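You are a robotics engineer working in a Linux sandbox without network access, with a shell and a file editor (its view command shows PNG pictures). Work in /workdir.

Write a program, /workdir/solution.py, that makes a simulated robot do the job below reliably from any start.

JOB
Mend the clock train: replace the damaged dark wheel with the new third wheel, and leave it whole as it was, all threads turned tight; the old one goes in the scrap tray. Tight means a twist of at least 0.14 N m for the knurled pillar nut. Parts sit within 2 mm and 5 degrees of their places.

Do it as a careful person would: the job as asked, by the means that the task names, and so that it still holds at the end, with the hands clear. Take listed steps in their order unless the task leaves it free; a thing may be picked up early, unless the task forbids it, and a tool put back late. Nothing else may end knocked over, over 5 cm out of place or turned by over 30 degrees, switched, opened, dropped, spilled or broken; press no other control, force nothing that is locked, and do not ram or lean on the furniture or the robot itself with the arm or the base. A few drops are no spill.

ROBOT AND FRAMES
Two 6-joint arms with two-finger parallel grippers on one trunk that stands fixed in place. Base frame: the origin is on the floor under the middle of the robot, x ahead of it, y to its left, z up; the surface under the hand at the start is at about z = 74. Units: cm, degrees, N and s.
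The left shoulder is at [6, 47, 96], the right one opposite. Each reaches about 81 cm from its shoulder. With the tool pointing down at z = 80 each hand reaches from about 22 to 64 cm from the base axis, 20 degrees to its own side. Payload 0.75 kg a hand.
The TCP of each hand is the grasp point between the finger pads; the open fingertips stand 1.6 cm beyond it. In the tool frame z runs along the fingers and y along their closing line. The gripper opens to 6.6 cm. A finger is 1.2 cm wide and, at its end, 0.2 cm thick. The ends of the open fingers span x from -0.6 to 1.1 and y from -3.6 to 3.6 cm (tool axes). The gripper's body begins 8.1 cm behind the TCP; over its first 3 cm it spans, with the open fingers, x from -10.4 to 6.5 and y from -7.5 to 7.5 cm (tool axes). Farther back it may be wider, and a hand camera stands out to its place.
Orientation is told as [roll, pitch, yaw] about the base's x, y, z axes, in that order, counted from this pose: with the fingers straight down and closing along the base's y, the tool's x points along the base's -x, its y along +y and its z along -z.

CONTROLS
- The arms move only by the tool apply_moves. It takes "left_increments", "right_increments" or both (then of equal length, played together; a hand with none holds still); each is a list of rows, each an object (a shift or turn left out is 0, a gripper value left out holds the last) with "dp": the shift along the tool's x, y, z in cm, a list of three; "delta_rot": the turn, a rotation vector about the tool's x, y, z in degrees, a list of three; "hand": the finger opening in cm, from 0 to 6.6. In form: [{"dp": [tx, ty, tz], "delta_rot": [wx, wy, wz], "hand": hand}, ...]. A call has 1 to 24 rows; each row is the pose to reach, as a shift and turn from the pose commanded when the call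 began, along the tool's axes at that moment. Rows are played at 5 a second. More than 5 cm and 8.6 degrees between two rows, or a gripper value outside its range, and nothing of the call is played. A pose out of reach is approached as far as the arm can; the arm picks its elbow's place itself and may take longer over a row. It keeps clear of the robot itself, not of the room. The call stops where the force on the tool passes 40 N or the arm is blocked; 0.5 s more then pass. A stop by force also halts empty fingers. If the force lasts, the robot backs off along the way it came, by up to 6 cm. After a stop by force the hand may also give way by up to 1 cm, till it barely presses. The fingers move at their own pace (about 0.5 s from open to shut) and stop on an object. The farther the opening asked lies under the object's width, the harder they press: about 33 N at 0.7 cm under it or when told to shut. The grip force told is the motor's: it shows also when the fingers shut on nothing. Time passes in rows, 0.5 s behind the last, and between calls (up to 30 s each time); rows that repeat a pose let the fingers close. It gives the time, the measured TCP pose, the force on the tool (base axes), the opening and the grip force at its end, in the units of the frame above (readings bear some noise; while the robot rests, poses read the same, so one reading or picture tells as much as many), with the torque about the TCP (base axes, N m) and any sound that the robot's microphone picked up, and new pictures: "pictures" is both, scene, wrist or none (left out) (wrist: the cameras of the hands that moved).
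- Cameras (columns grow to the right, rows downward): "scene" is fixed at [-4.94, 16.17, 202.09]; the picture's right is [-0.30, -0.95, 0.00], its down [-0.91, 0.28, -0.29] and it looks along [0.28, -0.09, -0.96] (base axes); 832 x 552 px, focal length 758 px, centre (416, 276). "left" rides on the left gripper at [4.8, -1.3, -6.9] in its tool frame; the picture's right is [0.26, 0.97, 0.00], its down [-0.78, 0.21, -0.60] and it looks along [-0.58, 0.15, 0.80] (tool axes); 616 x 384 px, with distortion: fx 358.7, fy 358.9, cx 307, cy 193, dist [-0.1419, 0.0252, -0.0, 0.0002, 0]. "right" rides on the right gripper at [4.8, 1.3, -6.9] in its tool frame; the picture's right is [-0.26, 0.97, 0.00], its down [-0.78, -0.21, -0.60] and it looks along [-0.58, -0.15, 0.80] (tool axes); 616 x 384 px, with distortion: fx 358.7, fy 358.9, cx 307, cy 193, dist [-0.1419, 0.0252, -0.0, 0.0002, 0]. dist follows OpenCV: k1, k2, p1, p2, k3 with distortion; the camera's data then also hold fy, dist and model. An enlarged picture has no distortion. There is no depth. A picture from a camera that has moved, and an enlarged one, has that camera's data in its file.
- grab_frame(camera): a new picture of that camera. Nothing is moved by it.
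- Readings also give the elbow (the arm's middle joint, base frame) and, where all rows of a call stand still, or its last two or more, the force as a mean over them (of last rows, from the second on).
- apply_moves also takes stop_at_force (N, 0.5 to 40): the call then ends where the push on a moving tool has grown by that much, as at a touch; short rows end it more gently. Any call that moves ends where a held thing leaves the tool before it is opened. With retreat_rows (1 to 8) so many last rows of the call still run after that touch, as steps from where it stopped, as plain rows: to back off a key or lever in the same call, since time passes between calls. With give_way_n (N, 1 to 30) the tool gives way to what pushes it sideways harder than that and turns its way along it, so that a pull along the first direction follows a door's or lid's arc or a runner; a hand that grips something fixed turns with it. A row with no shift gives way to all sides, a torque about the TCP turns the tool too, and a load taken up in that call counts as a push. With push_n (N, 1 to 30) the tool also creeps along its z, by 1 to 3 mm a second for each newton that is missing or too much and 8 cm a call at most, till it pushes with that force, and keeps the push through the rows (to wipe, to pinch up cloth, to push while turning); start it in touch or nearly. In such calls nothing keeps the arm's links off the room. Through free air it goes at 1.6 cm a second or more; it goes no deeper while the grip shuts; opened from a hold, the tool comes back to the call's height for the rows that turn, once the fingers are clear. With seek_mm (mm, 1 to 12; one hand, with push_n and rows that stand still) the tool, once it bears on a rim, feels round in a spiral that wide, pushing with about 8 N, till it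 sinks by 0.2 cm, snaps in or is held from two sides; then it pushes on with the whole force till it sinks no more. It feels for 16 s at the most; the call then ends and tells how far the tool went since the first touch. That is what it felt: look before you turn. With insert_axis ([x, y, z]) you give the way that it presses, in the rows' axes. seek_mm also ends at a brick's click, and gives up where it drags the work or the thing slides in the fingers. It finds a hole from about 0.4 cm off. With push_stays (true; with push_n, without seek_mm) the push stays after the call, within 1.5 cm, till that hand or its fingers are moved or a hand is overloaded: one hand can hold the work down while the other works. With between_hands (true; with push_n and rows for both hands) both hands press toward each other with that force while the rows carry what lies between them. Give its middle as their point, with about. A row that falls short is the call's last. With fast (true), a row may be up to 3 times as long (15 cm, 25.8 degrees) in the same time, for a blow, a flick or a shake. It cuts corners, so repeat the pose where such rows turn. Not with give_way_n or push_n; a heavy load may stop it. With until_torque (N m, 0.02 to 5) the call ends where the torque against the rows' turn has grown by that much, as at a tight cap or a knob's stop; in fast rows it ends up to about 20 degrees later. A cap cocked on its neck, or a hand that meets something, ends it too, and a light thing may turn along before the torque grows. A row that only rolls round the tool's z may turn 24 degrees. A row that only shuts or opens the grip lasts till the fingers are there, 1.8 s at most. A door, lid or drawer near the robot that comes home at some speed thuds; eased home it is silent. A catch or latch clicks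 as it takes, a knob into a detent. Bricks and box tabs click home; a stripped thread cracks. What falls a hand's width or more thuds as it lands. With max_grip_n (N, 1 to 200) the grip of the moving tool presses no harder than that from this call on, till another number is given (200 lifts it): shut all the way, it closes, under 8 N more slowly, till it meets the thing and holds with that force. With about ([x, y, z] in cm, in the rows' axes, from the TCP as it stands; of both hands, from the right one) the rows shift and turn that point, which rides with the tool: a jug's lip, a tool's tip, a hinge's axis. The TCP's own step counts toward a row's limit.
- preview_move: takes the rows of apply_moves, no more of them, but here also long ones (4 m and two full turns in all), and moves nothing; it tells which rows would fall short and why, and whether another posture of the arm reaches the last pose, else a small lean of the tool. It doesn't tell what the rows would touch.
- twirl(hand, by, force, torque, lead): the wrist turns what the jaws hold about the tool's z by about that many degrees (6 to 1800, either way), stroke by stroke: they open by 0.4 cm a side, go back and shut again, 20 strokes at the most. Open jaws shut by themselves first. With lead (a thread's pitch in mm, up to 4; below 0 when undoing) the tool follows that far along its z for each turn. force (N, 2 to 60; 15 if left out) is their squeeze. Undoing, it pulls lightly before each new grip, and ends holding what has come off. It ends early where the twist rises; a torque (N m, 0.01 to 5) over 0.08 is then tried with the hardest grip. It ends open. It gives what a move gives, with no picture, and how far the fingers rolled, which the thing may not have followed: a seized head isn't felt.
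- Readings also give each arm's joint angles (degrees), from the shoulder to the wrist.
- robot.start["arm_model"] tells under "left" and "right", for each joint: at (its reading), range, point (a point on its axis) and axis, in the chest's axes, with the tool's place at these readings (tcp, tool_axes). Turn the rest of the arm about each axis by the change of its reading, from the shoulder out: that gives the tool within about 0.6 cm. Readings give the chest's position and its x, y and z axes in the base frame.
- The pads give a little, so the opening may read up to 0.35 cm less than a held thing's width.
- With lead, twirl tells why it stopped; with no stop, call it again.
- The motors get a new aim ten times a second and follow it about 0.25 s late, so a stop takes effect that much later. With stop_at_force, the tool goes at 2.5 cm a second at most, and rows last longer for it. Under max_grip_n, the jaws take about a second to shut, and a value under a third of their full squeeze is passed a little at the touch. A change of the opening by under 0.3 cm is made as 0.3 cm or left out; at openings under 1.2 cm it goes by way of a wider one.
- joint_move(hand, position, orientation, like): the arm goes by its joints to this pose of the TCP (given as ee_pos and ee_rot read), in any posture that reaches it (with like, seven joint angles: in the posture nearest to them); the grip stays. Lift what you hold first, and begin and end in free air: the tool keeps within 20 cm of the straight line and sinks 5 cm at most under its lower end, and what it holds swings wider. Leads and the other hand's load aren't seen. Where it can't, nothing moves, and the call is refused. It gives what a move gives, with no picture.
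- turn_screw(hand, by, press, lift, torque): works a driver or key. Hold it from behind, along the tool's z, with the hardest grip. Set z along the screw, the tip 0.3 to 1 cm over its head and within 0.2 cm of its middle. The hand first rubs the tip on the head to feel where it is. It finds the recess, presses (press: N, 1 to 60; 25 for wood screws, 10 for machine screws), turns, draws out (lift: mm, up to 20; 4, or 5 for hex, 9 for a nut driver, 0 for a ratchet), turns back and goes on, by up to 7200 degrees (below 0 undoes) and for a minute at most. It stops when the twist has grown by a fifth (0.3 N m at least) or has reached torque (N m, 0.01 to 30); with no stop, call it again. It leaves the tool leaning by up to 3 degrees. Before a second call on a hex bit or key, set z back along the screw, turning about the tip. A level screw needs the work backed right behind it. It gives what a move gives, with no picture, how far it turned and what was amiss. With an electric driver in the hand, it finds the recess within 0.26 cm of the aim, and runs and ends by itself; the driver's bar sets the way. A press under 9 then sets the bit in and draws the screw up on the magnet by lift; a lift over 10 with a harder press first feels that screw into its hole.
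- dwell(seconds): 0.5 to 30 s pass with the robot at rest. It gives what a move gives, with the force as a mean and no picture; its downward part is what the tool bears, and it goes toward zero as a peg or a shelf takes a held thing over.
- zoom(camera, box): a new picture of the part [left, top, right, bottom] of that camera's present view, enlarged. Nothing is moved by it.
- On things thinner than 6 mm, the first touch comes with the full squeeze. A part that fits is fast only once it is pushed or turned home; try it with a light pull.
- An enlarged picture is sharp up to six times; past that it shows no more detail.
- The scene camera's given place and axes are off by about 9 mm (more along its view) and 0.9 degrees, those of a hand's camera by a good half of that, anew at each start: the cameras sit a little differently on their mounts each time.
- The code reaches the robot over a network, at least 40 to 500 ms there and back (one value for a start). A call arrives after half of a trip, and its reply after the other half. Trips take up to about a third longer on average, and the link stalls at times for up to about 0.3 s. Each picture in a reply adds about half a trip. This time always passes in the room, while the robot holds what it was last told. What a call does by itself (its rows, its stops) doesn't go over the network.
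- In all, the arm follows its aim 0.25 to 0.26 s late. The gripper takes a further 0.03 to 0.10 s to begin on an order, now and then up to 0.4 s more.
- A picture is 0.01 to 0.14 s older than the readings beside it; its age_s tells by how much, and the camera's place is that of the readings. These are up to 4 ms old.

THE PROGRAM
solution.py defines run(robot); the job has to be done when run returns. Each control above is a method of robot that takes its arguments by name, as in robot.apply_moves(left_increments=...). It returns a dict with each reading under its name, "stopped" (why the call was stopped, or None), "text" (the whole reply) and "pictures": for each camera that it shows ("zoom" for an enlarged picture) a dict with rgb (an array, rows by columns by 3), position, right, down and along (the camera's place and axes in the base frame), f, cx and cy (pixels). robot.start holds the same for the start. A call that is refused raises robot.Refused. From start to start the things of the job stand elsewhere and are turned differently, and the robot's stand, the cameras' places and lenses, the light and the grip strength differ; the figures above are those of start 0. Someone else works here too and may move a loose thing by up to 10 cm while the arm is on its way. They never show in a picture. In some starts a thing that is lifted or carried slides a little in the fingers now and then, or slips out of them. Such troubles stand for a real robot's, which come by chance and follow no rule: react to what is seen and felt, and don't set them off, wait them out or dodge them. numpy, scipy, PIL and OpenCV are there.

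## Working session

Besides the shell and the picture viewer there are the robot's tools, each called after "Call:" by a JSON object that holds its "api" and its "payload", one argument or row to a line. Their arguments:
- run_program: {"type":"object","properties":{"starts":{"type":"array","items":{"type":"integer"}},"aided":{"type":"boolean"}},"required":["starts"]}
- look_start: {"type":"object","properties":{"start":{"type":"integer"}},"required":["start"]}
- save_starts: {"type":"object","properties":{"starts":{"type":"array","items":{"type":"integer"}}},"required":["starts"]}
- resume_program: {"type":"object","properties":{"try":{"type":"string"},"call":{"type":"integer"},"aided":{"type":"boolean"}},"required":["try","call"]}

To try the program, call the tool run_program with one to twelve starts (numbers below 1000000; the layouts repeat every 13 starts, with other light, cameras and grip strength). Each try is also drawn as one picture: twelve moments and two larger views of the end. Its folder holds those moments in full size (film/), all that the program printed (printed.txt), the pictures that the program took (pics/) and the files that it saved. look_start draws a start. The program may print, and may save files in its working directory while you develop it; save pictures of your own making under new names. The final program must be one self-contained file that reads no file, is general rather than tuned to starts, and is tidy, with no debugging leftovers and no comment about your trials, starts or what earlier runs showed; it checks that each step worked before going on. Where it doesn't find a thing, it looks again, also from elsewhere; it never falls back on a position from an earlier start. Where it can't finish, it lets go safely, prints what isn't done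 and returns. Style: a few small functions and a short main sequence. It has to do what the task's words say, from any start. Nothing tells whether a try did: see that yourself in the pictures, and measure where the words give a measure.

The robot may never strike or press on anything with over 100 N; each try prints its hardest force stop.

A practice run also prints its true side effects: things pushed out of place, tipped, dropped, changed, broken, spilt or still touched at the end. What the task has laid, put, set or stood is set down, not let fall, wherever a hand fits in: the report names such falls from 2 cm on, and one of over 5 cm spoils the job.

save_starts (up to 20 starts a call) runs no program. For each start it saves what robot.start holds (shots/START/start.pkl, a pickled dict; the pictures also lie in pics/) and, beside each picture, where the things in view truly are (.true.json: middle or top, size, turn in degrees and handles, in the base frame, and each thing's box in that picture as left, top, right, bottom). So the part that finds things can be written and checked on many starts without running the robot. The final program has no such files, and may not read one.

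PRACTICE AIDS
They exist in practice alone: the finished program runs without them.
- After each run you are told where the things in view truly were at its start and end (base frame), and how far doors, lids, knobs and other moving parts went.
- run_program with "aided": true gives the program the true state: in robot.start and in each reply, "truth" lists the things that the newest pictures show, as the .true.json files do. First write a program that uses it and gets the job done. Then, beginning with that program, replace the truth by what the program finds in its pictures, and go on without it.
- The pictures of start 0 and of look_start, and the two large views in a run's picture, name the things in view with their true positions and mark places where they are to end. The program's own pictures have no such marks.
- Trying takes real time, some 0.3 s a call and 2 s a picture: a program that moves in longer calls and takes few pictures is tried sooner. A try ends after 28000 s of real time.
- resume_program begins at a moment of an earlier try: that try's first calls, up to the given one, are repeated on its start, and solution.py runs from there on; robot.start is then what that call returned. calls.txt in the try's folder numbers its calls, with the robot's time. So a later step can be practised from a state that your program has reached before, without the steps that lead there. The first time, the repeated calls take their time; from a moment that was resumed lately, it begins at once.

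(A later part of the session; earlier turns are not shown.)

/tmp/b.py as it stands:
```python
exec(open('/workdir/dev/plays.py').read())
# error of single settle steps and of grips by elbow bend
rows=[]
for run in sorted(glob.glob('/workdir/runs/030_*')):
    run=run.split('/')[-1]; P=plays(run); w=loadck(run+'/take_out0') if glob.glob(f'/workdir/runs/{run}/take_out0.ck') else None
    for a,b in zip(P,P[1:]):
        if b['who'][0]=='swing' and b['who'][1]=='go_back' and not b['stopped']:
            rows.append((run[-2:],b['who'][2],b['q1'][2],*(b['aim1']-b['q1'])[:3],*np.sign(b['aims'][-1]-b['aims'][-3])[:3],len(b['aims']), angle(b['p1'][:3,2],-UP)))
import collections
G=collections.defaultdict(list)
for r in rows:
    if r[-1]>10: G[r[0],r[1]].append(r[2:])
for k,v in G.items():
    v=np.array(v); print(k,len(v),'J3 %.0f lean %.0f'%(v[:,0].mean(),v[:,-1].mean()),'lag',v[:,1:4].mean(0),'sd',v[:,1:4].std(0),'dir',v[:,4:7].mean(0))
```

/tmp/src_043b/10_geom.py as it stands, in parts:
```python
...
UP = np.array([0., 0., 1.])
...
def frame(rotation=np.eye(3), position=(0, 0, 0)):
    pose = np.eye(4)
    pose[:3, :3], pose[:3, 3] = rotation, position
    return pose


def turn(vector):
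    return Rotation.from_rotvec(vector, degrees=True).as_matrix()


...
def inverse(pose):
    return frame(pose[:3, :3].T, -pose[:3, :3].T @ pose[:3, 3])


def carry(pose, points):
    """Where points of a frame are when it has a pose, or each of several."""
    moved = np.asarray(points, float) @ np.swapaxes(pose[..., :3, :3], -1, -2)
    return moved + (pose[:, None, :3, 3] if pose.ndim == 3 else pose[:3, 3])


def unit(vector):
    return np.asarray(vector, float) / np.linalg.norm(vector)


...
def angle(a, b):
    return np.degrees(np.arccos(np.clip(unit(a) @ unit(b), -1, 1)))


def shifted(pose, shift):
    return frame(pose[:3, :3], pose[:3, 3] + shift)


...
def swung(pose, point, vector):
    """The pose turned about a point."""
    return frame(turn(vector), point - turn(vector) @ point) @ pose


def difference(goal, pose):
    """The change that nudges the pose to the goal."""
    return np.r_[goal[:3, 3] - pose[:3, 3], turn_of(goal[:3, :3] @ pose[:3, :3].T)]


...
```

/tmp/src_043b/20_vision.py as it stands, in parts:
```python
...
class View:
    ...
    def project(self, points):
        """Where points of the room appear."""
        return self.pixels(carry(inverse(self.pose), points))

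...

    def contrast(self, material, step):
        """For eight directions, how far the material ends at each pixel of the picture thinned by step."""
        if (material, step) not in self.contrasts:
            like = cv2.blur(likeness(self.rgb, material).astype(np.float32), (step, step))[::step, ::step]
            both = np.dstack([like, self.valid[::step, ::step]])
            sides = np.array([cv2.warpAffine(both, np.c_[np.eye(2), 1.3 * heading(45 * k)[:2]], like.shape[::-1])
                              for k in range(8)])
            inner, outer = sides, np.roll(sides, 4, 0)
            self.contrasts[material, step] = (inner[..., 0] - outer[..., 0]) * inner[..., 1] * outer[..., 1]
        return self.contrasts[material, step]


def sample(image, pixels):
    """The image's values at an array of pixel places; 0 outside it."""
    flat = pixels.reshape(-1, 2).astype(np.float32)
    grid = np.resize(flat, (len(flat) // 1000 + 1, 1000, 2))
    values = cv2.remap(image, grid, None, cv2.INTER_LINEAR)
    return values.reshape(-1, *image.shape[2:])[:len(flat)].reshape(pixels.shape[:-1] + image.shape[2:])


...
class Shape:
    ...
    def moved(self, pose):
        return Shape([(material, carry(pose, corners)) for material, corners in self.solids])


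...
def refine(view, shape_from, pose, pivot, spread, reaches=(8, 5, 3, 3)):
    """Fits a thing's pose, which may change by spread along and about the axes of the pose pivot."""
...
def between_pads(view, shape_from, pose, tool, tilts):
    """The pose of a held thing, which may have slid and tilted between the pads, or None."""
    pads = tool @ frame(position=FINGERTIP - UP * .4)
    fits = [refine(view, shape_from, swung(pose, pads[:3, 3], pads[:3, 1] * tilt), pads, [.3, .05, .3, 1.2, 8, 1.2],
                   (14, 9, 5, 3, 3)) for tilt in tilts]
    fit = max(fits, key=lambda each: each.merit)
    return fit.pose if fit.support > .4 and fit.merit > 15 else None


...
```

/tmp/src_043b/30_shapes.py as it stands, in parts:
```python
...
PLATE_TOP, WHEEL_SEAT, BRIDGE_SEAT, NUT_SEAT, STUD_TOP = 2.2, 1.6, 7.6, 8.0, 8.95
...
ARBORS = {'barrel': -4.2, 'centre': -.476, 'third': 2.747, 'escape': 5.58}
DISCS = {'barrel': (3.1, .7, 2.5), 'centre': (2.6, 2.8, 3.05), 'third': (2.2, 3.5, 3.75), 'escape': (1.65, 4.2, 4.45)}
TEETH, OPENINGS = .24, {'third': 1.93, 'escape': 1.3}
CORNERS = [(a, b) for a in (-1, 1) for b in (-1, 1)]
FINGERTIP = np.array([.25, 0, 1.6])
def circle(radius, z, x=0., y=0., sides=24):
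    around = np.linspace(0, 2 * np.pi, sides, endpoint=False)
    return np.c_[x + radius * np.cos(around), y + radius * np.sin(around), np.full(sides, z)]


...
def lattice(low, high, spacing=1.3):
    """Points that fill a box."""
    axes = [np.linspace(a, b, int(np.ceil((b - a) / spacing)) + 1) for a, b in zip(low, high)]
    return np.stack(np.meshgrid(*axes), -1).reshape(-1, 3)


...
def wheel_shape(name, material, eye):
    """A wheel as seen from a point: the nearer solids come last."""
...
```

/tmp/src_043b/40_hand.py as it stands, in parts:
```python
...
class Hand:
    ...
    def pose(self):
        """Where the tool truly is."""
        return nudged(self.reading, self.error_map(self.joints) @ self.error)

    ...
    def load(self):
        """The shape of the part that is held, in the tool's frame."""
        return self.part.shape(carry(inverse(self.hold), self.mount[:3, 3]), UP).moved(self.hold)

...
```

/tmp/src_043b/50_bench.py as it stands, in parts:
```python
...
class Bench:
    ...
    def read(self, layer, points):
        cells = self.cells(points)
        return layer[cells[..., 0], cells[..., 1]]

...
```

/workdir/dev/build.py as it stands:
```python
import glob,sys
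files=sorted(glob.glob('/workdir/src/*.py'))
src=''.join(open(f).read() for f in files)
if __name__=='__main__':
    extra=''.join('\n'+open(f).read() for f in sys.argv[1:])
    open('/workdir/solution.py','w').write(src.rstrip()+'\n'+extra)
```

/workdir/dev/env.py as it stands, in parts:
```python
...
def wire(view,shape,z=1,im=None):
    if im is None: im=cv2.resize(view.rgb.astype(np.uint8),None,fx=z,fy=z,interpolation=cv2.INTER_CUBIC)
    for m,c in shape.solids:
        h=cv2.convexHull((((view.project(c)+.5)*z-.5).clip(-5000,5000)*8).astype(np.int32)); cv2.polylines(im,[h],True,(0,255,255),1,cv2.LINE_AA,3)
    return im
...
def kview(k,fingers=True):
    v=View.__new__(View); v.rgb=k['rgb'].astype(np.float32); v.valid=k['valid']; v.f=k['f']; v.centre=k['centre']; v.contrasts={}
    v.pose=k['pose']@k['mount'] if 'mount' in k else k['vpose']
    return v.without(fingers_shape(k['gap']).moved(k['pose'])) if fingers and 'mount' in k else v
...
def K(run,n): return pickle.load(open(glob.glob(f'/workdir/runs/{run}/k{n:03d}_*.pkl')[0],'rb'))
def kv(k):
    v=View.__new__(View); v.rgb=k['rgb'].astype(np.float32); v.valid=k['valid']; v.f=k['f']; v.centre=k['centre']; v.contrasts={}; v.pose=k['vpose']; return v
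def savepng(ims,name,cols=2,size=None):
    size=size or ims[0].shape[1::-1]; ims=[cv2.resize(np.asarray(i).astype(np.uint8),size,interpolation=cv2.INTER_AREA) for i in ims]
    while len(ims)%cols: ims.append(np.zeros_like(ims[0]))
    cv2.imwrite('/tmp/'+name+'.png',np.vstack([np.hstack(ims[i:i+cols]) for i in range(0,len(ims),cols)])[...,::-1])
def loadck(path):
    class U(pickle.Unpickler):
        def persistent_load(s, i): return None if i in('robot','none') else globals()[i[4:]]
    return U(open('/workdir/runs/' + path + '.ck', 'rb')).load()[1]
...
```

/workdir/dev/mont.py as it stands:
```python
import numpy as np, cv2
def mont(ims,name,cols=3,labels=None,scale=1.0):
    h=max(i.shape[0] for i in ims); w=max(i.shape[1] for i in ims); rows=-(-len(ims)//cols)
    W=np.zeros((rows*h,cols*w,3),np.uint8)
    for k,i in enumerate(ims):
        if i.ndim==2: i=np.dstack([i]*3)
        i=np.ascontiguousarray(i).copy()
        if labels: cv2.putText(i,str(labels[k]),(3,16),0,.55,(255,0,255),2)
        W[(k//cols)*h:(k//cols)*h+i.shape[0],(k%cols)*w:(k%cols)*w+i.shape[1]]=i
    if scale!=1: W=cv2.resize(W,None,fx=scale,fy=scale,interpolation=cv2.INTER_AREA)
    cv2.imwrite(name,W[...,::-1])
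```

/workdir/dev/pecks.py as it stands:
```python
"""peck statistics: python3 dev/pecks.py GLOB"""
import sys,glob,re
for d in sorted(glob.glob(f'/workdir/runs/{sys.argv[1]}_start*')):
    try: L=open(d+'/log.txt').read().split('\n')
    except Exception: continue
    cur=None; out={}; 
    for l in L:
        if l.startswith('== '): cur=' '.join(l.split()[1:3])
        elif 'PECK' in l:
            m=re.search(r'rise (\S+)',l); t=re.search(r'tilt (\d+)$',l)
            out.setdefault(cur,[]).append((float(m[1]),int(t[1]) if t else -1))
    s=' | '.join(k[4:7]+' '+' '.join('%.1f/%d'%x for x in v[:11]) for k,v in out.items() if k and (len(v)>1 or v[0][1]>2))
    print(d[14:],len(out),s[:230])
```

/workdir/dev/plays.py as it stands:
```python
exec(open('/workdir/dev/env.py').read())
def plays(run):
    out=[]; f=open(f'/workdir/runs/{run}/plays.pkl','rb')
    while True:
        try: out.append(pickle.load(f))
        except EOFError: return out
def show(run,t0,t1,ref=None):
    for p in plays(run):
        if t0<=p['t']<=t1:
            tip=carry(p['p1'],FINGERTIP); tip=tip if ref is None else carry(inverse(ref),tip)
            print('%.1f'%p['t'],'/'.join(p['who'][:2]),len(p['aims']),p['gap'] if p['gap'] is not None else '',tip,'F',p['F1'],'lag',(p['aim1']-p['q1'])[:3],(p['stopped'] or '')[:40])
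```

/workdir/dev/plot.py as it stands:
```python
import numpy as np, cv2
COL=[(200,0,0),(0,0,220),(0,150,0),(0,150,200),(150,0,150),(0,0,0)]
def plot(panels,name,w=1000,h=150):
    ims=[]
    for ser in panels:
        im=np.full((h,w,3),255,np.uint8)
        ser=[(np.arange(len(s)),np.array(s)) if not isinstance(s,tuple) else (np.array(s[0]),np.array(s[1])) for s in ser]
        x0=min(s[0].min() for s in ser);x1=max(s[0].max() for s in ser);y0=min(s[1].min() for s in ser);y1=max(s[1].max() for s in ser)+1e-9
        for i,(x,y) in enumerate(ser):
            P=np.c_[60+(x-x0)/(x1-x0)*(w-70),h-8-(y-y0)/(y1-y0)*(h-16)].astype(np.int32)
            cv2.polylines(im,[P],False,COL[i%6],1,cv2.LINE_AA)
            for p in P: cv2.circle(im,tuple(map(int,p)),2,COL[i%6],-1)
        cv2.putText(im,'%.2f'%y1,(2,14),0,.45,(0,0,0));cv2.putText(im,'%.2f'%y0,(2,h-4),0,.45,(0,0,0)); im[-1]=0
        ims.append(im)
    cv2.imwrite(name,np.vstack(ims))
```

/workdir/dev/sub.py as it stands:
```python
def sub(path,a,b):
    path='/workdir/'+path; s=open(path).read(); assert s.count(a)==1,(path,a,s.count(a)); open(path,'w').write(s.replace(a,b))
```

```bash
cd /workdir && sed -i "s/{'third': 1.93, 'escape': 1.3}/{'third': 1.93, 'escape': 1.42}/" src/30_shapes.py && cat > /tmp/a.py <<'E'
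exec(open('/workdir/dev/env.py').read())
from multiprocessing import Pool
G=pickle.load(open('/tmp/gset.pkl','rb'))
S=[o for o in G if o['part'][:3] in ('esc','new') and o['tilt']<15]
def test(o):
    k=K(o['run'],o['n']); v=kview(k); key={'esc':'escape','new':'third'}[o['part'][:3]]
    pads=k['pose']@frame(position=FINGERTIP-UP*.4); pose=k['pose']@k['hold']
    fits=[refine(v,lambda eye,up: wheel_shape(key,'bright',eye),swung(pose,pads[:3,3],pads[:3,1]*t),pads,[.3,.05,.3,1.2,8,1.2],(14,9,5,3,3)) for t in (0,-10,10)]
    fit=max(fits,key=lambda f:f.merit)
    return fit.support,fit.count,angle(fit.pose[:3,2],UP),angle(pose[:3,2],UP),o['true'],np.degrees(0)+np.sqrt(fit.doubt[4,4]),key=='escape'
with Pool(2) as P: R=np.array(P.map(test,S))
for e in (0,1):
  for lo,hi in ((0,.2),(.2,.25),(.25,.3),(.3,.35),(.35,.4),(.4,.5),(.5,1)):
    r=R[(R[:,0]>=lo)&(R[:,0]<hi)&(R[:,6]==e)]
    print(e,lo,len(r),'fit',np.bincount(np.abs(r[:,2]-r[:,4]).round().astype(int)),'prior',np.bincount(np.abs(r[:,3]-r[:,4]).round().astype(int)))
E
export OMP_NUM_THREADS=1 && python3 /tmp/a.py
```

```text
0 0 19 fit [6 6 3 0 0 3 0 0 0 0 0 0 0 1] prior [4 8 2 1 2 1 1]
0 0.2 18 fit [7 9 2] prior [5 8 1 1 0 0 0 0 2 1]
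0 0.25 7 fit [1 4 0 0 0 2] prior [4 3]
0 0.3 6 fit [2 4] prior [1 4 1]
0 0.35 3 fit [3] prior [0 1 0 2]
0 0.4 1 fit [1] prior [0 0 0 0 0 0 0 0 1]
0 0.5 34 fit [14 16  4] prior [15 15  3  1]
1 0 1 fit [0 0 0 0 0 1] prior [0 1]
1 0.2 2 fit [1 0 0 1] prior [1 0 1]
1 0.25 7 fit [2 3 1 1] prior [0 1 0 4 2]
1 0.3 10 fit [4 4 1 1] prior [1 2 2 2 1 1 1]
1 0.35 17 fit [2 6 5 4] prior [2 1 1 5 1 0 2 5]
1 0.4 27 fit [8 9 7 3] prior [ 1  1  7 12  1  2  2  1]
1 0.5 28 fit [ 4  9 11  2  0  2] prior [6 9 1 7 4 1]
```

```bash
cd /workdir && cat > /tmp/a.py <<'E'
exec(open('/workdir/dev/env.py').read())
from multiprocessing import Pool
G=pickle.load(open('/tmp/gset.pkl','rb'))
S=[o for o in G if o['part'][:3]=='tra']
S=[o for o in S if not o['ok']]+[o for o in S if o['ok']][::4]
def test(o):
    k=K(o['run'],o['n']); v=kview(k,False)
    pads=k['pose']@frame(position=FINGERTIP-UP*.4); pose=k['pose']@k['hold']; t0=time.process_time()
    fits=[refine(v,jewels_shape,shifted(swung(pose,pads[:3,3],pads[:3,1]*t),pads[:3,0]*s),pads,[.3,.05,.3,1.2,8,1.2],(14,9,5,3,3)) for s in (0,-.5,.5) for t in (0,-4,4,-8,8,-13,13,-18,18)]
    a,fit=max(fits[:9],key=lambda f:f.merit),max(fits,key=lambda f:f.merit)
    return o['run'],o['n'],o['ok'],round(a.support,2),round(fit.support,2),round(fit.count),difference(inverse(k['pose'])@fit.pose,inverse(k['pose'])@a.pose)[[0,2,4]],round(time.process_time()-t0,1)
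with Pool(2) as P:
    for r in P.map(test,S):
        if not r[2] or np.abs(r[6][:2]).max()>.04 or abs(r[6][2])>.5: print(*r)
print(len(S))
E
export OMP_NUM_THREADS=1 && python3 /tmp/a.py
```

```text
043_start60 54 False 0.48 0.99 61 [ -0.26  -0.16 -12.2 ] 0.3
043_start60 55 False 0.35 0.88 54 [ -0.32  -0.11 -13.55] 0.3
043_start60 56 False 0.3 0.84 51 [ -0.36  -0.05 -14.49] 0.3
043_start60 58 False 0.31 0.83 51 [ -0.31  -0.12 -12.95] 0.3
043_start60 60 False 0.39 0.92 57 [ -0.32  -0.12 -13.26] 0.3
043_start60 62 False 0.25 0.8 49 [ -0.38  -0.04 -14.43] 0.3
043_start60 64 False 0.31 0.83 51 [ -0.31  -0.12 -13.07] 0.3
043_start60 66 False 0.38 0.94 58 [ -0.32  -0.11 -13.31] 0.3
043_start60 68 False 0.36 0.84 51 [-0.24 -0.13  4.98] 0.3
031_start44 49 True 0.96 0.99 79 [-0.03  0.06 -0.49] 0.3
039_start39 151 True 1.0 1.0 59 [ 0.03 -0.05  0.33] 0.3
039_start47 61 True 0.97 0.98 65 [-0.02  0.05 -0.53] 0.3
043_start70 70 True 1.0 1.0 58 [ 0.03 -0.05  0.33] 0.3
043_start71 61 True 0.94 0.96 56 [ 0.03 -0.06  0.35] 0.3
47
```

```bash
cd /workdir && cat dev/sub.py && cat > /tmp/a.py <<'E'
exec(open('/workdir/dev/env.py').read())
def standing(seat, view):
    tilts = lattice((-14, -14, 0), (14, 14, 0), .7)
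    tops = seat[:3,3] + UP*.6 + 5.4 * turn(tilts)[:, :, 2]
    inner, outer = (sample(view.rgb[..., 2], view.project(tops[:, None] + circle(radius, 0))).mean(1) for radius in (.2, .55))
    best = np.argmax(inner - outer)
    return np.linalg.norm(tilts[best]), inner[best]-outer[best], inner[best]
import collections
R=[]
for d in sorted(glob.glob('/workdir/runs/0[34][0-9]_start*')):
    cks=sorted(glob.glob(d+'/*.ck'))
    if not cks: continue
    M=None; cnt=0
    for f in sorted(glob.glob(d+'/k*_spot.pkl')):
        k=pickle.load(open(f,'rb')); v=kv(k)
        if v.pose[2,3]<125 or v.f<1500: continue
        T={t['name']:t for t in k['truth'] if 'centre' in t}
        if 'train bridge' in T and T['train bridge']['centre'][2]>80: continue
        if M is None: M=loadck(cks[0][14:-3]).movement.pose
        if not sample(v.valid,v.project(carry(M,[(-2,0,8),(7,0,8)]))).all(): continue
        cnt+=1
        if cnt>3: break
        for key,names in (('centre',['centre wheel']),('third',['third wheel','damaged dark wheel']),('escape',['escape wheel'])):
            seat=M@frame(position=(ARBORS[key],0,WHEEL_SEAT))
            there=[T[n]['tilt'] for n in names if n in T and abs(T[n]['centre'][2]-78.9)<.25 and T[n]['tilt']<25]
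            R.append((d[14:],f[-13:-9],key,there[0] if there else -1,*standing(seat,v)))
print(len(R))
A=np.array([r[3:] for r in R],float)
for name,m in (('upright',A[:,0]==0),('askew',A[:,0]>0),('absent',A[:,0]<0)):
    print(name,m.sum(),'tilt err',np.percentile(np.abs(A[m,1]-A[m,0]),[50,90,100]),'score',np.percentile(A[m,2],[0,5,50,95,100]))
for r in R:
    if r[3]>=0 and abs(r[4]-r[3])>1.6 or r[3]<0 and r[5]>30: print(*r[:4],np.array(r[4:]))
E
python3 /tmp/a.py
```

```text
def sub(path,a,b):
    path='/workdir/'+path; s=open(path).read(); assert s.count(a)==1,(path,a,s.count(a)); open(path,'w').write(s.replace(a,b))
231
upright 105 tilt err [1.98 2.21 3.5 ] score [ 76.59  85.68 134.5  153.63 178.01]
askew 16 tilt err [0.55 1.22 1.4 ] score [ 69.84  72.31 118.01 161.76 164.67]
absent 110 tilt err [15.07 19.33 20.8 ] score [  3.35   4.73  19.65  77.97 114.97]
030_start30 k025 escape -1 [ 18.37  65.69 137.61]
030_start30 k027 escape -1 [ 18.37  50.93 127.88]
030_start30 k038 escape -1 [ 18.37  66.43 138.17]
030_start33 k032 third -1 [15.03 33.09 93.16]
030_start33 k033 third -1 [10.19 32.55 92.6 ]
030_start35 k033 centre 0 [  1.98 112.96 164.65]
030_start38 k056 centre 0 [  2.1  144.7  203.06]
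030_start38 k057 centre 0 [  2.1  132.42 186.29]
030_start39 k068 centre 0 [  2.21 142.61 197.1 ]
030_start39 k068 escape 0 [  2.21 137.41 190.08]
030_start41 k032 centre 0 [  1.98 130.96 179.9 ]
030_start41 k033 centre 0 [  1.98 126.45 176.28]
031_start22 k033 centre 0 [  3.5  152.28 210.63]
031_start22 k034 centre 0 [  3.5  149.15 206.89]
031_start41 k032 centre 0 [  1.98 131.27 180.1 ]
031_start41 k033 centre 0 [  1.98 132.27 180.7 ]
031_start46 k032 centre 0 [  1.98 123.57 178.21]
031_start46 k033 centre 0 [  1.98 121.59 175.15]
031_start47 k062 third -1 [14.02 38.85 86.37]
031_start47 k065 centre 0 [  1.98 144.21 201.82]
031_start47 k065 third -1 [14.41 36.48 99.34]
031_start47 k068 third -1 [14.02 38.9  86.25]
031_start54 k019 centre 0 [  2.1  105.31 161.2 ]
031_start54 k019 third 0 [  2.1  107.19 172.19]
031_start54 k019 escape 0 [  2.1   94.16 170.89]
031_start55 k032 centre 0 [  1.98 128.02 178.5 ]
031_start55 k033 centre 0 [  1.98 124.86 176.87]
039_start39 k045 centre 0 [  2.21 136.38 193.65]
039_start41 k032 centre 0 [  1.98 130.25 179.3 ]
039_start41 k033 centre 0 [  1.98 129.78 178.6 ]
039_start43 k031 centre 0 [  2.21 105.8  165.87]
039_start43 k031 third -1 [18.84 45.14 79.31]
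039_start43 k032 centre 0 [  2.1   82.42 142.25]
039_start43 k032 third -1 [18.32 47.96 78.44]
039_start54 k042 centre 0 [  2.1   97.02 161.8 ]
039_start54 k042 third -1 [  9.95 114.97 167.67]
039_start54 k043 centre 0 [  2.1  108.38 173.25]
039_start54 k043 third -1 [  9.95 111.08 163.87]
039_start55 k030 centre 0 [  1.98 127.87 178.84]
039_start55 k037 centre 0 [  1.98 129.16 179.45]
039_start55 k046 centre 0 [  1.98 128.65 178.89]
039_start56 k031 third -1 [ 12.4   44.87 123.57]
039_start56 k032 third -1 [ 10.02  44.13 122.62]
039_start59 k032 third -1 [14.17 30.44 83.26]
041_start7 k033 centre -1 [  1.98  90.91 156.43]
041_start7 k033 third -1 [  2.21  89.98 152.42]
041_start7 k033 escape -1 [  2.52  91.21 151.99]
042_start101 k023 centre 0 [  1.98 128.16 173.32]
042_start101 k024 centre 0 [  1.98 138.25 182.61]
042_start101 k025 centre 0 [  1.98 134.79 179.48]
042_start103 k023 third 0 [  2.1  137.42 174.2 ]
042_start103 k023 escape 0 [  2.1  131.01 172.37]
042_start103 k032 third 0 [  2.1  138.12 177.89]
042_start103 k032 escape 0 [  2.1  133.64 175.45]
042_start103 k042 third 0 [  2.1  134.83 172.05]
042_start103 k042 escape 0 [  2.21 128.97 169.54]
042_start104 k046 centre 0 [  2.1   86.44 140.89]
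042_start104 k046 escape -1 [ 17.09  73.96 108.69]
042_start104 k047 escape -1 [ 17.09  78.66 115.11]
042_start104 k048 escape -1 [ 16.52  77.14 110.98]
042_start107 k023 centre 0 [  2.97 139.58 190.79]
042_start107 k023 third 0 [  2.52 139.15 182.21]
042_start107 k024 centre 0 [  2.52 131.48 183.78]
042_start107 k024 third 0 [  2.97 140.98 184.1 ]
042_start107 k025 centre 0 [  2.52 128.65 180.43]
042_start107 k025 third 0 [  2.52 142.89 185.87]
042_start109 k046 centre 0 [  2.21  88.67 180.59]
042_start109 k046 third 0 [  2.21  82.99 169.29]
042_start109 k054 centre 0 [  2.21  76.59 166.69]
042_start109 k054 escape 0 [  2.21  89.11 172.02]
042_start109 k063 centre 0 [  2.1   91.78 186.9 ]
042_start109 k063 third 0 [  2.21  82.81 170.13]
042_start109 k063 escape 0 [  2.1   92.87 179.73]
042_start110 k054 centre 0 [  2.8  121.62 168.82]
042_start110 k071 centre 0 [  2.1  141.71 186.49]
042_start110 k071 escape 0 [  2.1  107.48 163.26]
043_start60 k032 centre 0 [  2.21  93.73 156.87]
043_start60 k032 third -1 [ 15.98  74.33 119.36]
043_start60 k032 escape -1 [ 7.03 31.23 68.42]
043_start60 k033 centre 0 [  2.1   96.93 159.49]
043_start60 k033 third -1 [ 15.98  70.6  115.27]
043_start63 k031 escape -1 [ 17.09  33.4  113.24]
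043_start63 k032 escape -1 [ 17.09  32.46 111.79]
043_start69 k031 centre 0 [  2.1  158.75 214.52]
043_start69 k031 third -1 [ 12.62  35.84 100.67]
043_start69 k032 centre 0 [  2.1  169.08 222.72]
043_start69 k032 third -1 [12.62 36.49 99.11]
```

```bash
cd /workdir && python3 - <<'E'
s=open('/tmp/a.py').read()
s=s.replace("return np.linalg.norm(tilts[best]), inner[best]-outer[best], inner[best]","o=(tops[best]-seat[:3,3])*[1,1,0]; w=(view.pose[:3,3]-seat[:3,3]); e=unit(w*[1,1,0])\n    return np.linalg.norm(tilts[best]), inner[best]-outer[best], inner[best], o@e, o@np.cross(UP,e), np.linalg.norm(w[:2])/w[2], *(seat[:3,:3].T@o)[:2]")
s=s[:s.index('for r in R:\n    if r[3]>=0')]+"m=A[:,0]==0\nprint(A[m,4:].mean(0),A[m,4:].std(0)); print(np.polyfit(A[m,6],A[m,4],1))\nfor key in ARBORS: mm=m&np.array([r[2]==key for r in R]); print(key,A[mm,4:].mean(0) if mm.any() else '')\n"
open('/tmp/b.py','w').write(s)
E
python3 /tmp/b.py
```

```text
231
upright 105 tilt err [1.98 2.21 3.5 ] score [ 76.59  85.68 134.5  153.63 178.01]
askew 16 tilt err [0.55 1.22 1.4 ] score [ 69.84  72.31 118.01 161.76 164.67]
absent 110 tilt err [15.07 19.33 20.8 ] score [  3.35   4.73  19.65  77.97 114.97]
[ 0.15 -0.    0.52 -0.02 -0.15] [0.07 0.05 0.34 0.06 0.07]
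[0.03 0.14]
barrel 
centre [ 0.16 -0.    0.48 -0.02 -0.15]
third [ 0.15  0.01  0.54 -0.01 -0.15]
escape [ 0.13 -0.01  0.68 -0.01 -0.13]
```

```bash
cd /workdir && cat dev/t15.py && cat > /tmp/a.py <<'E'
exec(open('/workdir/dev/env.py').read())
ims=[]
for d,ns in (('042_start101',range(23,48)),('042_start104',range(46,72))):
    M=loadck(sorted(glob.glob(f'/workdir/runs/{d}/*.ck'))[0][14:-3]).movement.pose
    last=None
    for n in ns:
        k=K(d,n); v=kv(k); T={t['name']:t for t in k['truth'] if 'centre' in t}
        p=v.project(carry(M,[(4,0,4)]))
        if v.pose[2,3]>125 or not sample(v.valid,p).all() or (last is not None and np.abs(v.pose-last).max()<.5): continue
        last=v.pose; print(d,n,k['tag'],v.pose[:3,3],T.get('escape wheel',{}).get('centre'),T.get('escape wheel',{}).get('tilt'))
        ims.append(v.rgb)
savepng(ims[:6],'a',2)
E
python3 /tmp/a.py
```

```text
# forced slips
import glob, random
SL = dict(due=None, part=None, left={}, n=0, rng=random.Random(1))
apply0 = Count.__getattr__
def getattr2(s, k):
    g = apply0(s, k)
    if k != 'apply_moves': return g
    def moves(**kw):
        side = 'left' if 'left_increments' in kw else 'right'; rows = kw[side + '_increments']; w = SL.get('w')
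        h = w and [h for h in w.hands if h.side == side][0]
        if not h or h.part is None: SL['part'] = None; return g(**kw)
        if SL['part'] is not h.part:
            SL['part'] = h.part; SL['due'] = None
            if SL['left'].get(h.part.name, 0) > 0: SL['due'] = s.last['time'] + min(.4 + SL['rng'].expovariate(1 / 3), 9)
        if SL['due'] is None or 'push_n' in kw or 'hand' in rows[0]: return g(**kw)
        i = max(0, int((SL['due'] - s.last['time']) / .2))
        if i >= len(rows): return g(**kw)
        SL['due'] = None; SL['left'][h.part.name] -= 1; SL['n'] += 1
        rows = [dict(r, **({'hand': h.part.width + 1.} if j >= i else {})) for j, r in enumerate((rows + rows[-1:])[:min(24, i + 2)])]
        g(**{**kw, side + '_increments': rows}); r = dict(g(**{side + '_increments': [{'hand': 0.}] * 2})); r['stopped'] = 'forced slip'
        h.take(r); SL['at'] = carry(inverse(w.movement.pose), h.part.middle(h.pose @ h.hold)); SL['fresh'] = True
        return r
    return moves
Count.__getattr__ = getattr2
@wrapm(globals(), 'find_again')
def _(f, w, part):
    w.overview(); T = tr(w.robot, *short(part)); Mi = inverse(w.movement.pose) @ w.robot.W
    print('DROP', part.name, 'from', SL.get('at') if SL.pop('fresh', 0) else 'natural', 'truth', [(np.round(carry(Mi, t[:3]), 1).tolist(), t[4]) for t in T], 'base', [np.round(t[:2]).tolist() for t in T])
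    print('   wheels', [(t['name'][:3], t['tilt']) for t in w.robot.truth if ('wheel' in t['name'] or 'barrel' in t['name']) and t.get('tilt')])
    checkpoint(w.robot, 'drop%d' % SL['n'], w); f(w, part); print('   found', part.fitted, carry(inverse(w.movement.pose), part.middle(part.pose)), 'tilt %.0f' % angle(part.pose[:3, 2], UP))
def number(robot):
    for p in glob.glob('/workdir/shots/1??/start.pkl'):
        st = pickle.load(open(p, 'rb'))
        if np.allclose(st['left_ee_pos'], robot.start['left_ee_pos'], atol=.05) and np.allclose(st['right_ee_pos'], robot.start['right_ee_pos'], atol=.05): return int(p.split('/')[-2])
    return int(robot.start['left_ee_pos'][0] * 100)
def test(robot):
    n = number(robot); SL['rng'].seed(n + SEED); focus = FOCUS(n); print('FOCUS', n, focus)
    w = Workshop(robot); w.survey(); P = list_parts(w); SL['w'] = w
    def do(step, i, slips=0):
        SL['left'] = {P[i].name: slips}; persist(w, step, P[i])
    try:
        if focus == 'nut':
            do(take_out, 0, 2); do(take_out, 1, 2)
            for i in (0, 1, 0, 1): do(take_out, i, 2)
        else:
            do(take_out, 0); do(take_out, 1)
            if focus == 'wheel': do(take_out, 2)
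            i = 2 if focus == 'bridge' else 3
            for _ in range(3): do(fit if not P[i].fitted else take_out, i, 1); do(fit, i, 1)
    except Failed as e: print('Stopped', e)
    free_hand(w); w.park(); w.overview()
SEED = 0; FOCUS = lambda n: ['nut', 'bridge', 'wheel'][n % 3]
run = logged(test)
042_start101 32 spot [ 26.02   9.18 100.02] [46.2, -13.6, 77.4] 70
042_start101 36 spot [ 42.76 -22.44 100.04] [46.2, -13.6, 77.4] 70
042_start101 38 spot [42.9  11.48 97.21] [46.2, -13.6, 77.4] 70
042_start101 42 look [ 40.6  -18.84  89.36] [46.2, -13.6, 77.4] 70
042_start104 57 spot [23.34 30.44 99.96] [40.3, 0.8, 78.7] 43
```

View /tmp/a.png

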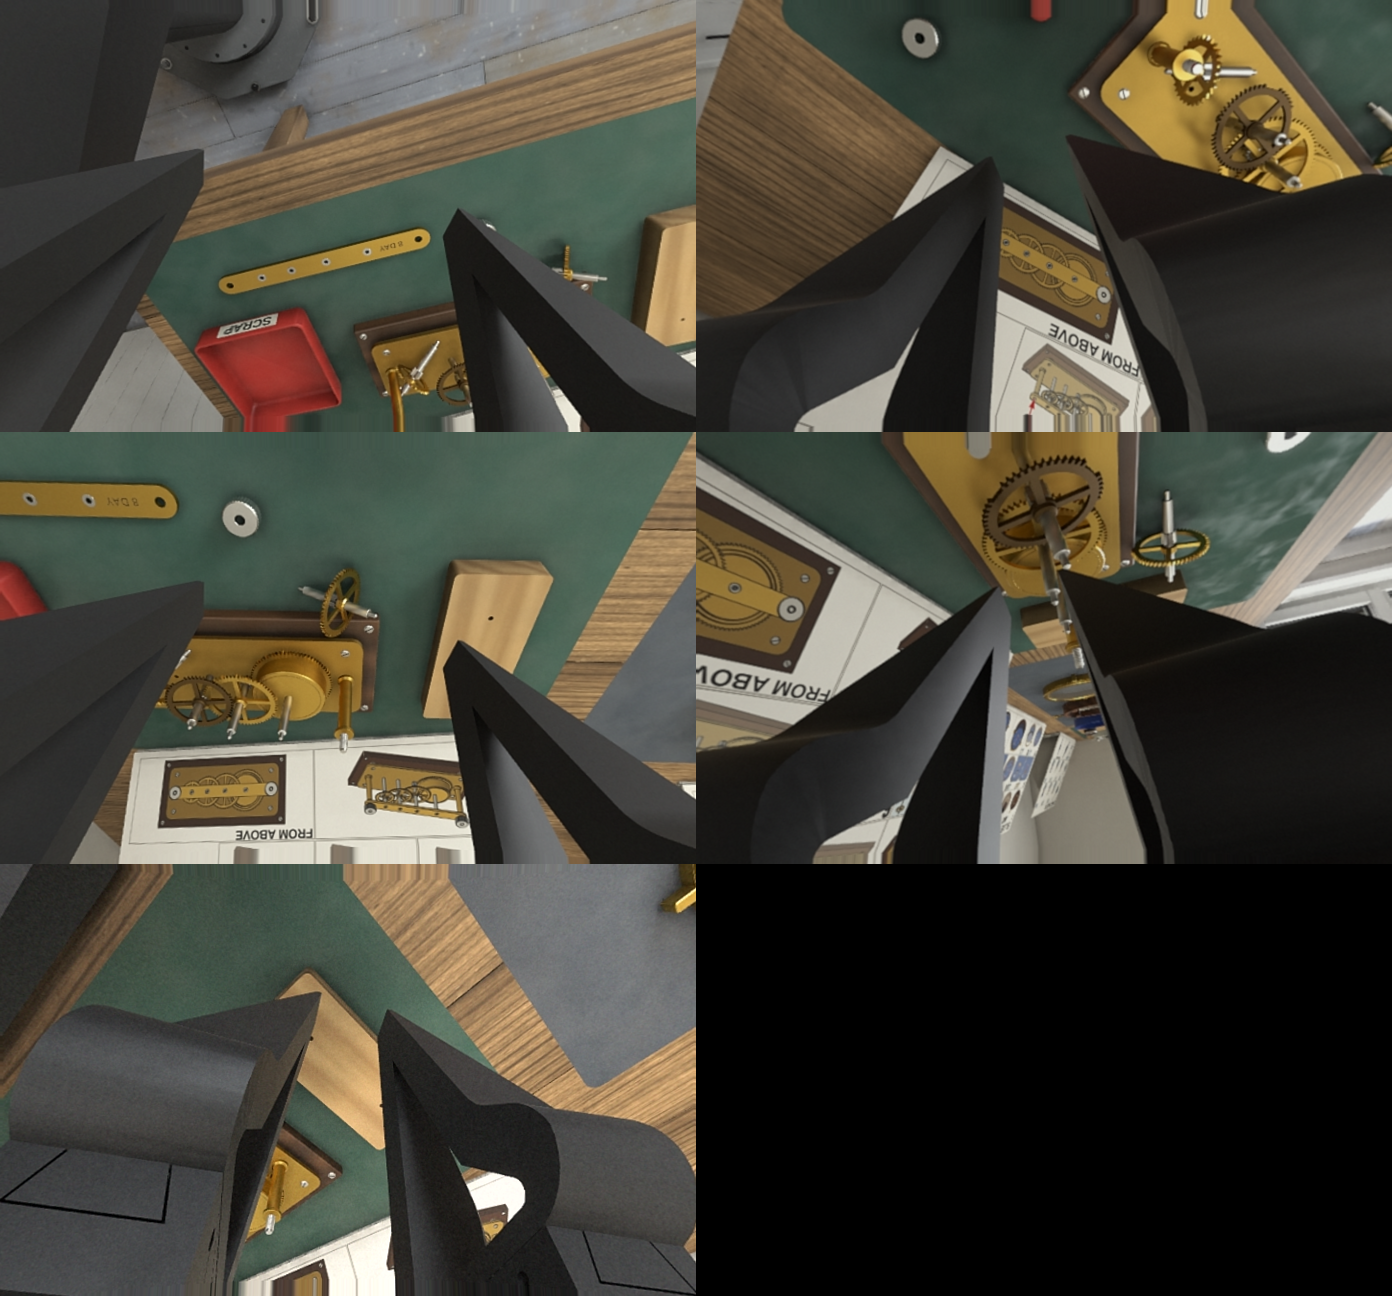

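```bash
cd /workdir && python3 - <<'E'
exec(open('dev/sub.py').read())
sub('src/20_vision.py','''    def contrast(self, material, step):''','''    def gleam(self, points):
        """How far some points in the room stand out in blue, as a steel arbor does from brass and mat: -1 to 1."""
        scale = self.f / np.linalg.norm(np.reshape(points, (-1, 3))[0] - self.pose[:3, 3])
        fine, coarse = (cv2.GaussianBlur(self.rgb[..., 2], (0, 0), size * scale) for size in (.1, .5))
        return sample(np.tanh((fine - coarse) / 40) * self.valid, self.project(points))

    def contrast(self, material, step):''')
sub('src/20_vision.py','''    fits = [refine(view, shape_from, swung(pose, pads[:3, 3], pads[:3, 1] * tilt), pads, [.3, .05, .3, 1.2, 8, 1.2],
                   (14, 9, 5, 3, 3)) for tilt in tilts]
    fit = max(fits, key=lambda each: each.merit)
    return fit.pose if fit.support > .4 and fit.merit > 15 else None
''','''    starts = [shifted(swung(pose, pads[:3, 3], pads[:3, 1] * tilt), pads[:3, 0] * slide)
              for tilt in tilts for slide in (0, -.5, .5)]
    fits = [refine(view, shape_from, start, pads, [.3, .05, .3, 1.2, 8, 1.2], (14, 9, 5, 3, 3)) for start in starts]
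    fit = max(fits, key=lambda each: each.merit)
    return fit.pose if fit.merit > 15 else None
''')
E
cat > /tmp/a.py <<'E'
exec(open('/workdir/dev/env.py').read())
from multiprocessing import Pool
G=pickle.load(open('/tmp/gset.pkl','rb'))
S=[o for o in G if o['part'][:3] in ('esc','new') and o['tilt']<15]
def test(o):
    k=K(o['run'],o['n']); v=kview(k); key={'esc':'escape','new':'third'}[o['part'][:3]]
    pose=k['pose']@k['hold']
    p=between_pads(v,lambda eye,up: wheel_shape(key,'bright',eye),pose,k['pose'],(0,-10,10))
    return p is not None,angle((pose if p is None else p)[:3,2],UP),angle(pose[:3,2],UP),o['true'],key=='escape',0 if p is None else np.linalg.norm((p-pose)[:3,3])
with Pool(2) as P: R=np.array(P.map(test,S))
for e in (0,1):
  for ok in (0,1):
    r=R[(R[:,0]==ok)&(R[:,4]==e)]
    print(e,ok,len(r),'fit',np.bincount(np.abs(r[:,1]-r[:,3]).round().astype(int)),'prior',np.bincount(np.abs(r[:,2]-r[:,3]).round().astype(int)),np.percentile(r[:,5],[50,90,100]))
E
export OMP_NUM_THREADS=1 && python3 /tmp/a.py
cat > /tmp/lodge.py <<'E'
def lodged(views, key, movement):
    _, low, high = DISCS[key]
    heights = np.arange(-.6, 7.3, .4)
    weights = np.where((np.abs(heights - 3.3) > 3.4) | (np.abs(heights - high) < .3), -1., 1.)
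    random = np.random.default_rng(0)
    points = carry(movement, lattice((-13, -7.5, 1), (13, 7.5, 9), .3))
    points = points[np.argsort(-sum(view.gleam(points) for view in views))[:1000]].repeat(80, 0)
    axes = random.normal(size=points.shape)
    axes /= np.linalg.norm(axes, axis=1, keepdims=True)
    ends = points - axes * random.uniform(0, 6.6, (len(axes), 1))
    for spread in (.4, .3, .2, .15, .1, .05, 0):
        line = ends[:, None] + axes[:, None] * heights[:, None]
        scores = np.mean([view.gleam(line) for view in views], 0) @ weights / np.sum(weights > 0) * (axes[:, 2] < .94)
        best = np.argsort(-scores)[:300].repeat(30)
        tops = ends[best] + 6.6 * axes[best] + spread * random.normal(size=(len(best), 3))
        ends = ends[best] + spread * random.normal(size=(len(best), 3))
        axes = (tops - ends) / np.linalg.norm(tops - ends, axis=1, keepdims=True)
    return scores.max(), frame(Rotation.align_vectors([axes[0]], [UP])[0].as_matrix(), ends[0])
E
cat > /tmp/b.py <<'E'
exec(open('/workdir/dev/env.py').read()); exec(open('/tmp/lodge.py').read())
d='042_start101'; M=loadck(sorted(glob.glob(f'/workdir/runs/{d}/*.ck'))[0][14:-3]).movement.pose
for ns in ((23,32,36),(23,36),(23,32),(32,36)):
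    V=[kv(K(d,n)) for n in ns]; t=time.process_time()
    s,P=lodged(V,'escape',M); print(ns,s,carry(P,UP*3.3),angle(P[:3,2],UP),time.process_time()-t)
    if len(ns)==3: savepng([cv2.getRectSubPix(wire(v,wheel_shape('escape','bright',UP*50).moved(P),2),(500,500),tuple((v.project(carry(P,UP*3.3))*2).tolist())) for v in V],'a',3)
E
python3 /tmp/b.py
```

```text
0 0 44 fit [13 19  3  2  2  1  1  0  2  1] prior [13 19  3  2  2  1  1  0  2  1] [0. 0. 0.]
0 1 44 fit [20 22  2] prior [16 20  4  3  0  0  0  0  1] [0.07 0.46 0.83]
1 0 12 fit [1 2 2 4 2 0 1] prior [1 2 2 4 2 0 1] [0. 0. 0.]
1 1 80 fit [16 30 26  8] prior [10 13 10 26  7  4  4  6] [0.23 0.48 0.72]
(23, 32, 36) 0.5494486411412557 [ 47.23 -12.85  75.19] 23.11980602174386 0.479877492
(23, 36) 0.7760098150620858 [ 46.6  -12.56  76.73] 48.57086953930651 0.2870128780000001
(23, 32) 0.7299517586827278 [ 46.24 -13.3   77.57] 116.39204067034049 0.29514253299999993
(32, 36) 0.7825158149003982 [ 46.36 -13.06  78.32] 51.45642835676744 0.2669745480000001
```

View /tmp/a.png

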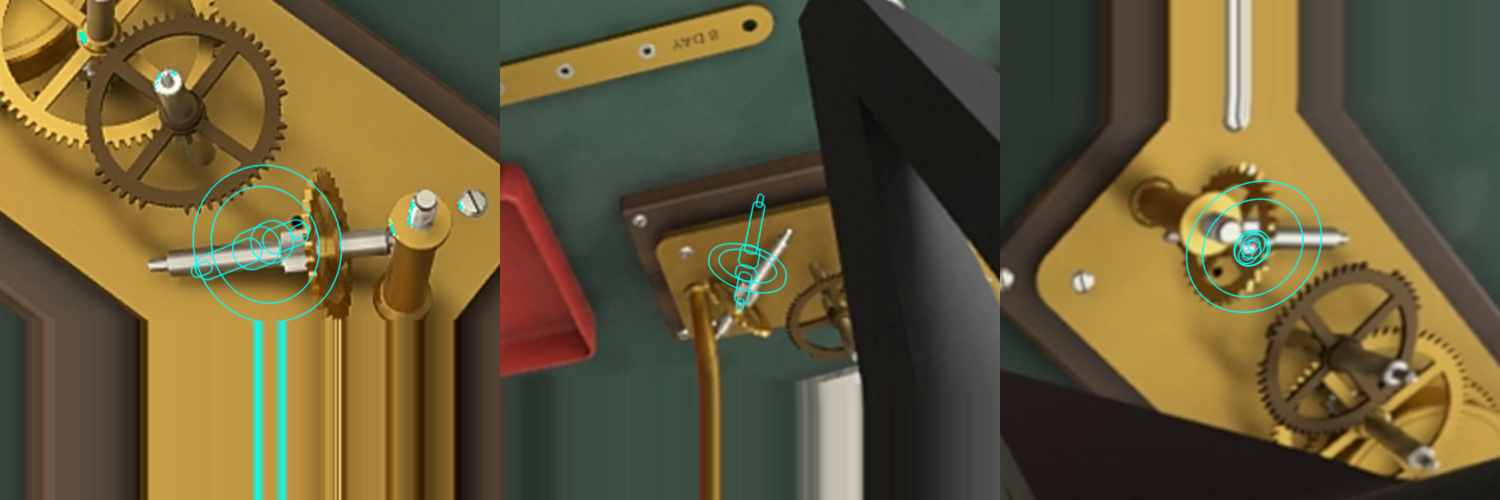

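```bash
cd /workdir && python3 - <<'E'
s=open('/tmp/lodge.py').read()
s=s.replace("""        scores = np.mean([view.gleam(line) for view in views], 0) @ weights / np.sum(weights > 0) * (axes[:, 2] < .94)
""","""        sideways = [1 - (axes @ unit(points[0] - view.pose[:3, 3])) ** 2 for view in views]
        scores = np.mean([view.gleam(line) @ weights * share for view, share in zip(views, sideways)], 0) / np.sum(weights > 0) * (axes[:, 2] < .94)
""")
open('/tmp/lodge.py','w').write(s)
E
python3 /tmp/b.py
```

```text
(23, 32, 36) 0.4386490973717097 [ 45.99 -12.53  78.37] 82.56077403703057 0.7401776339999999
(23, 36) 0.5953705241401506 [ 47.1  -13.44  75.19] 99.54091439378284 0.5203149300000001
(23, 32) 0.6429611572308763 [ 45.98 -12.52  78.31] 75.48918555610899 0.5349359039999999
(32, 36) 0.5251626354812832 [ 46.6  -12.82  77.59] 70.55846636869592 0.49149838999999984
```

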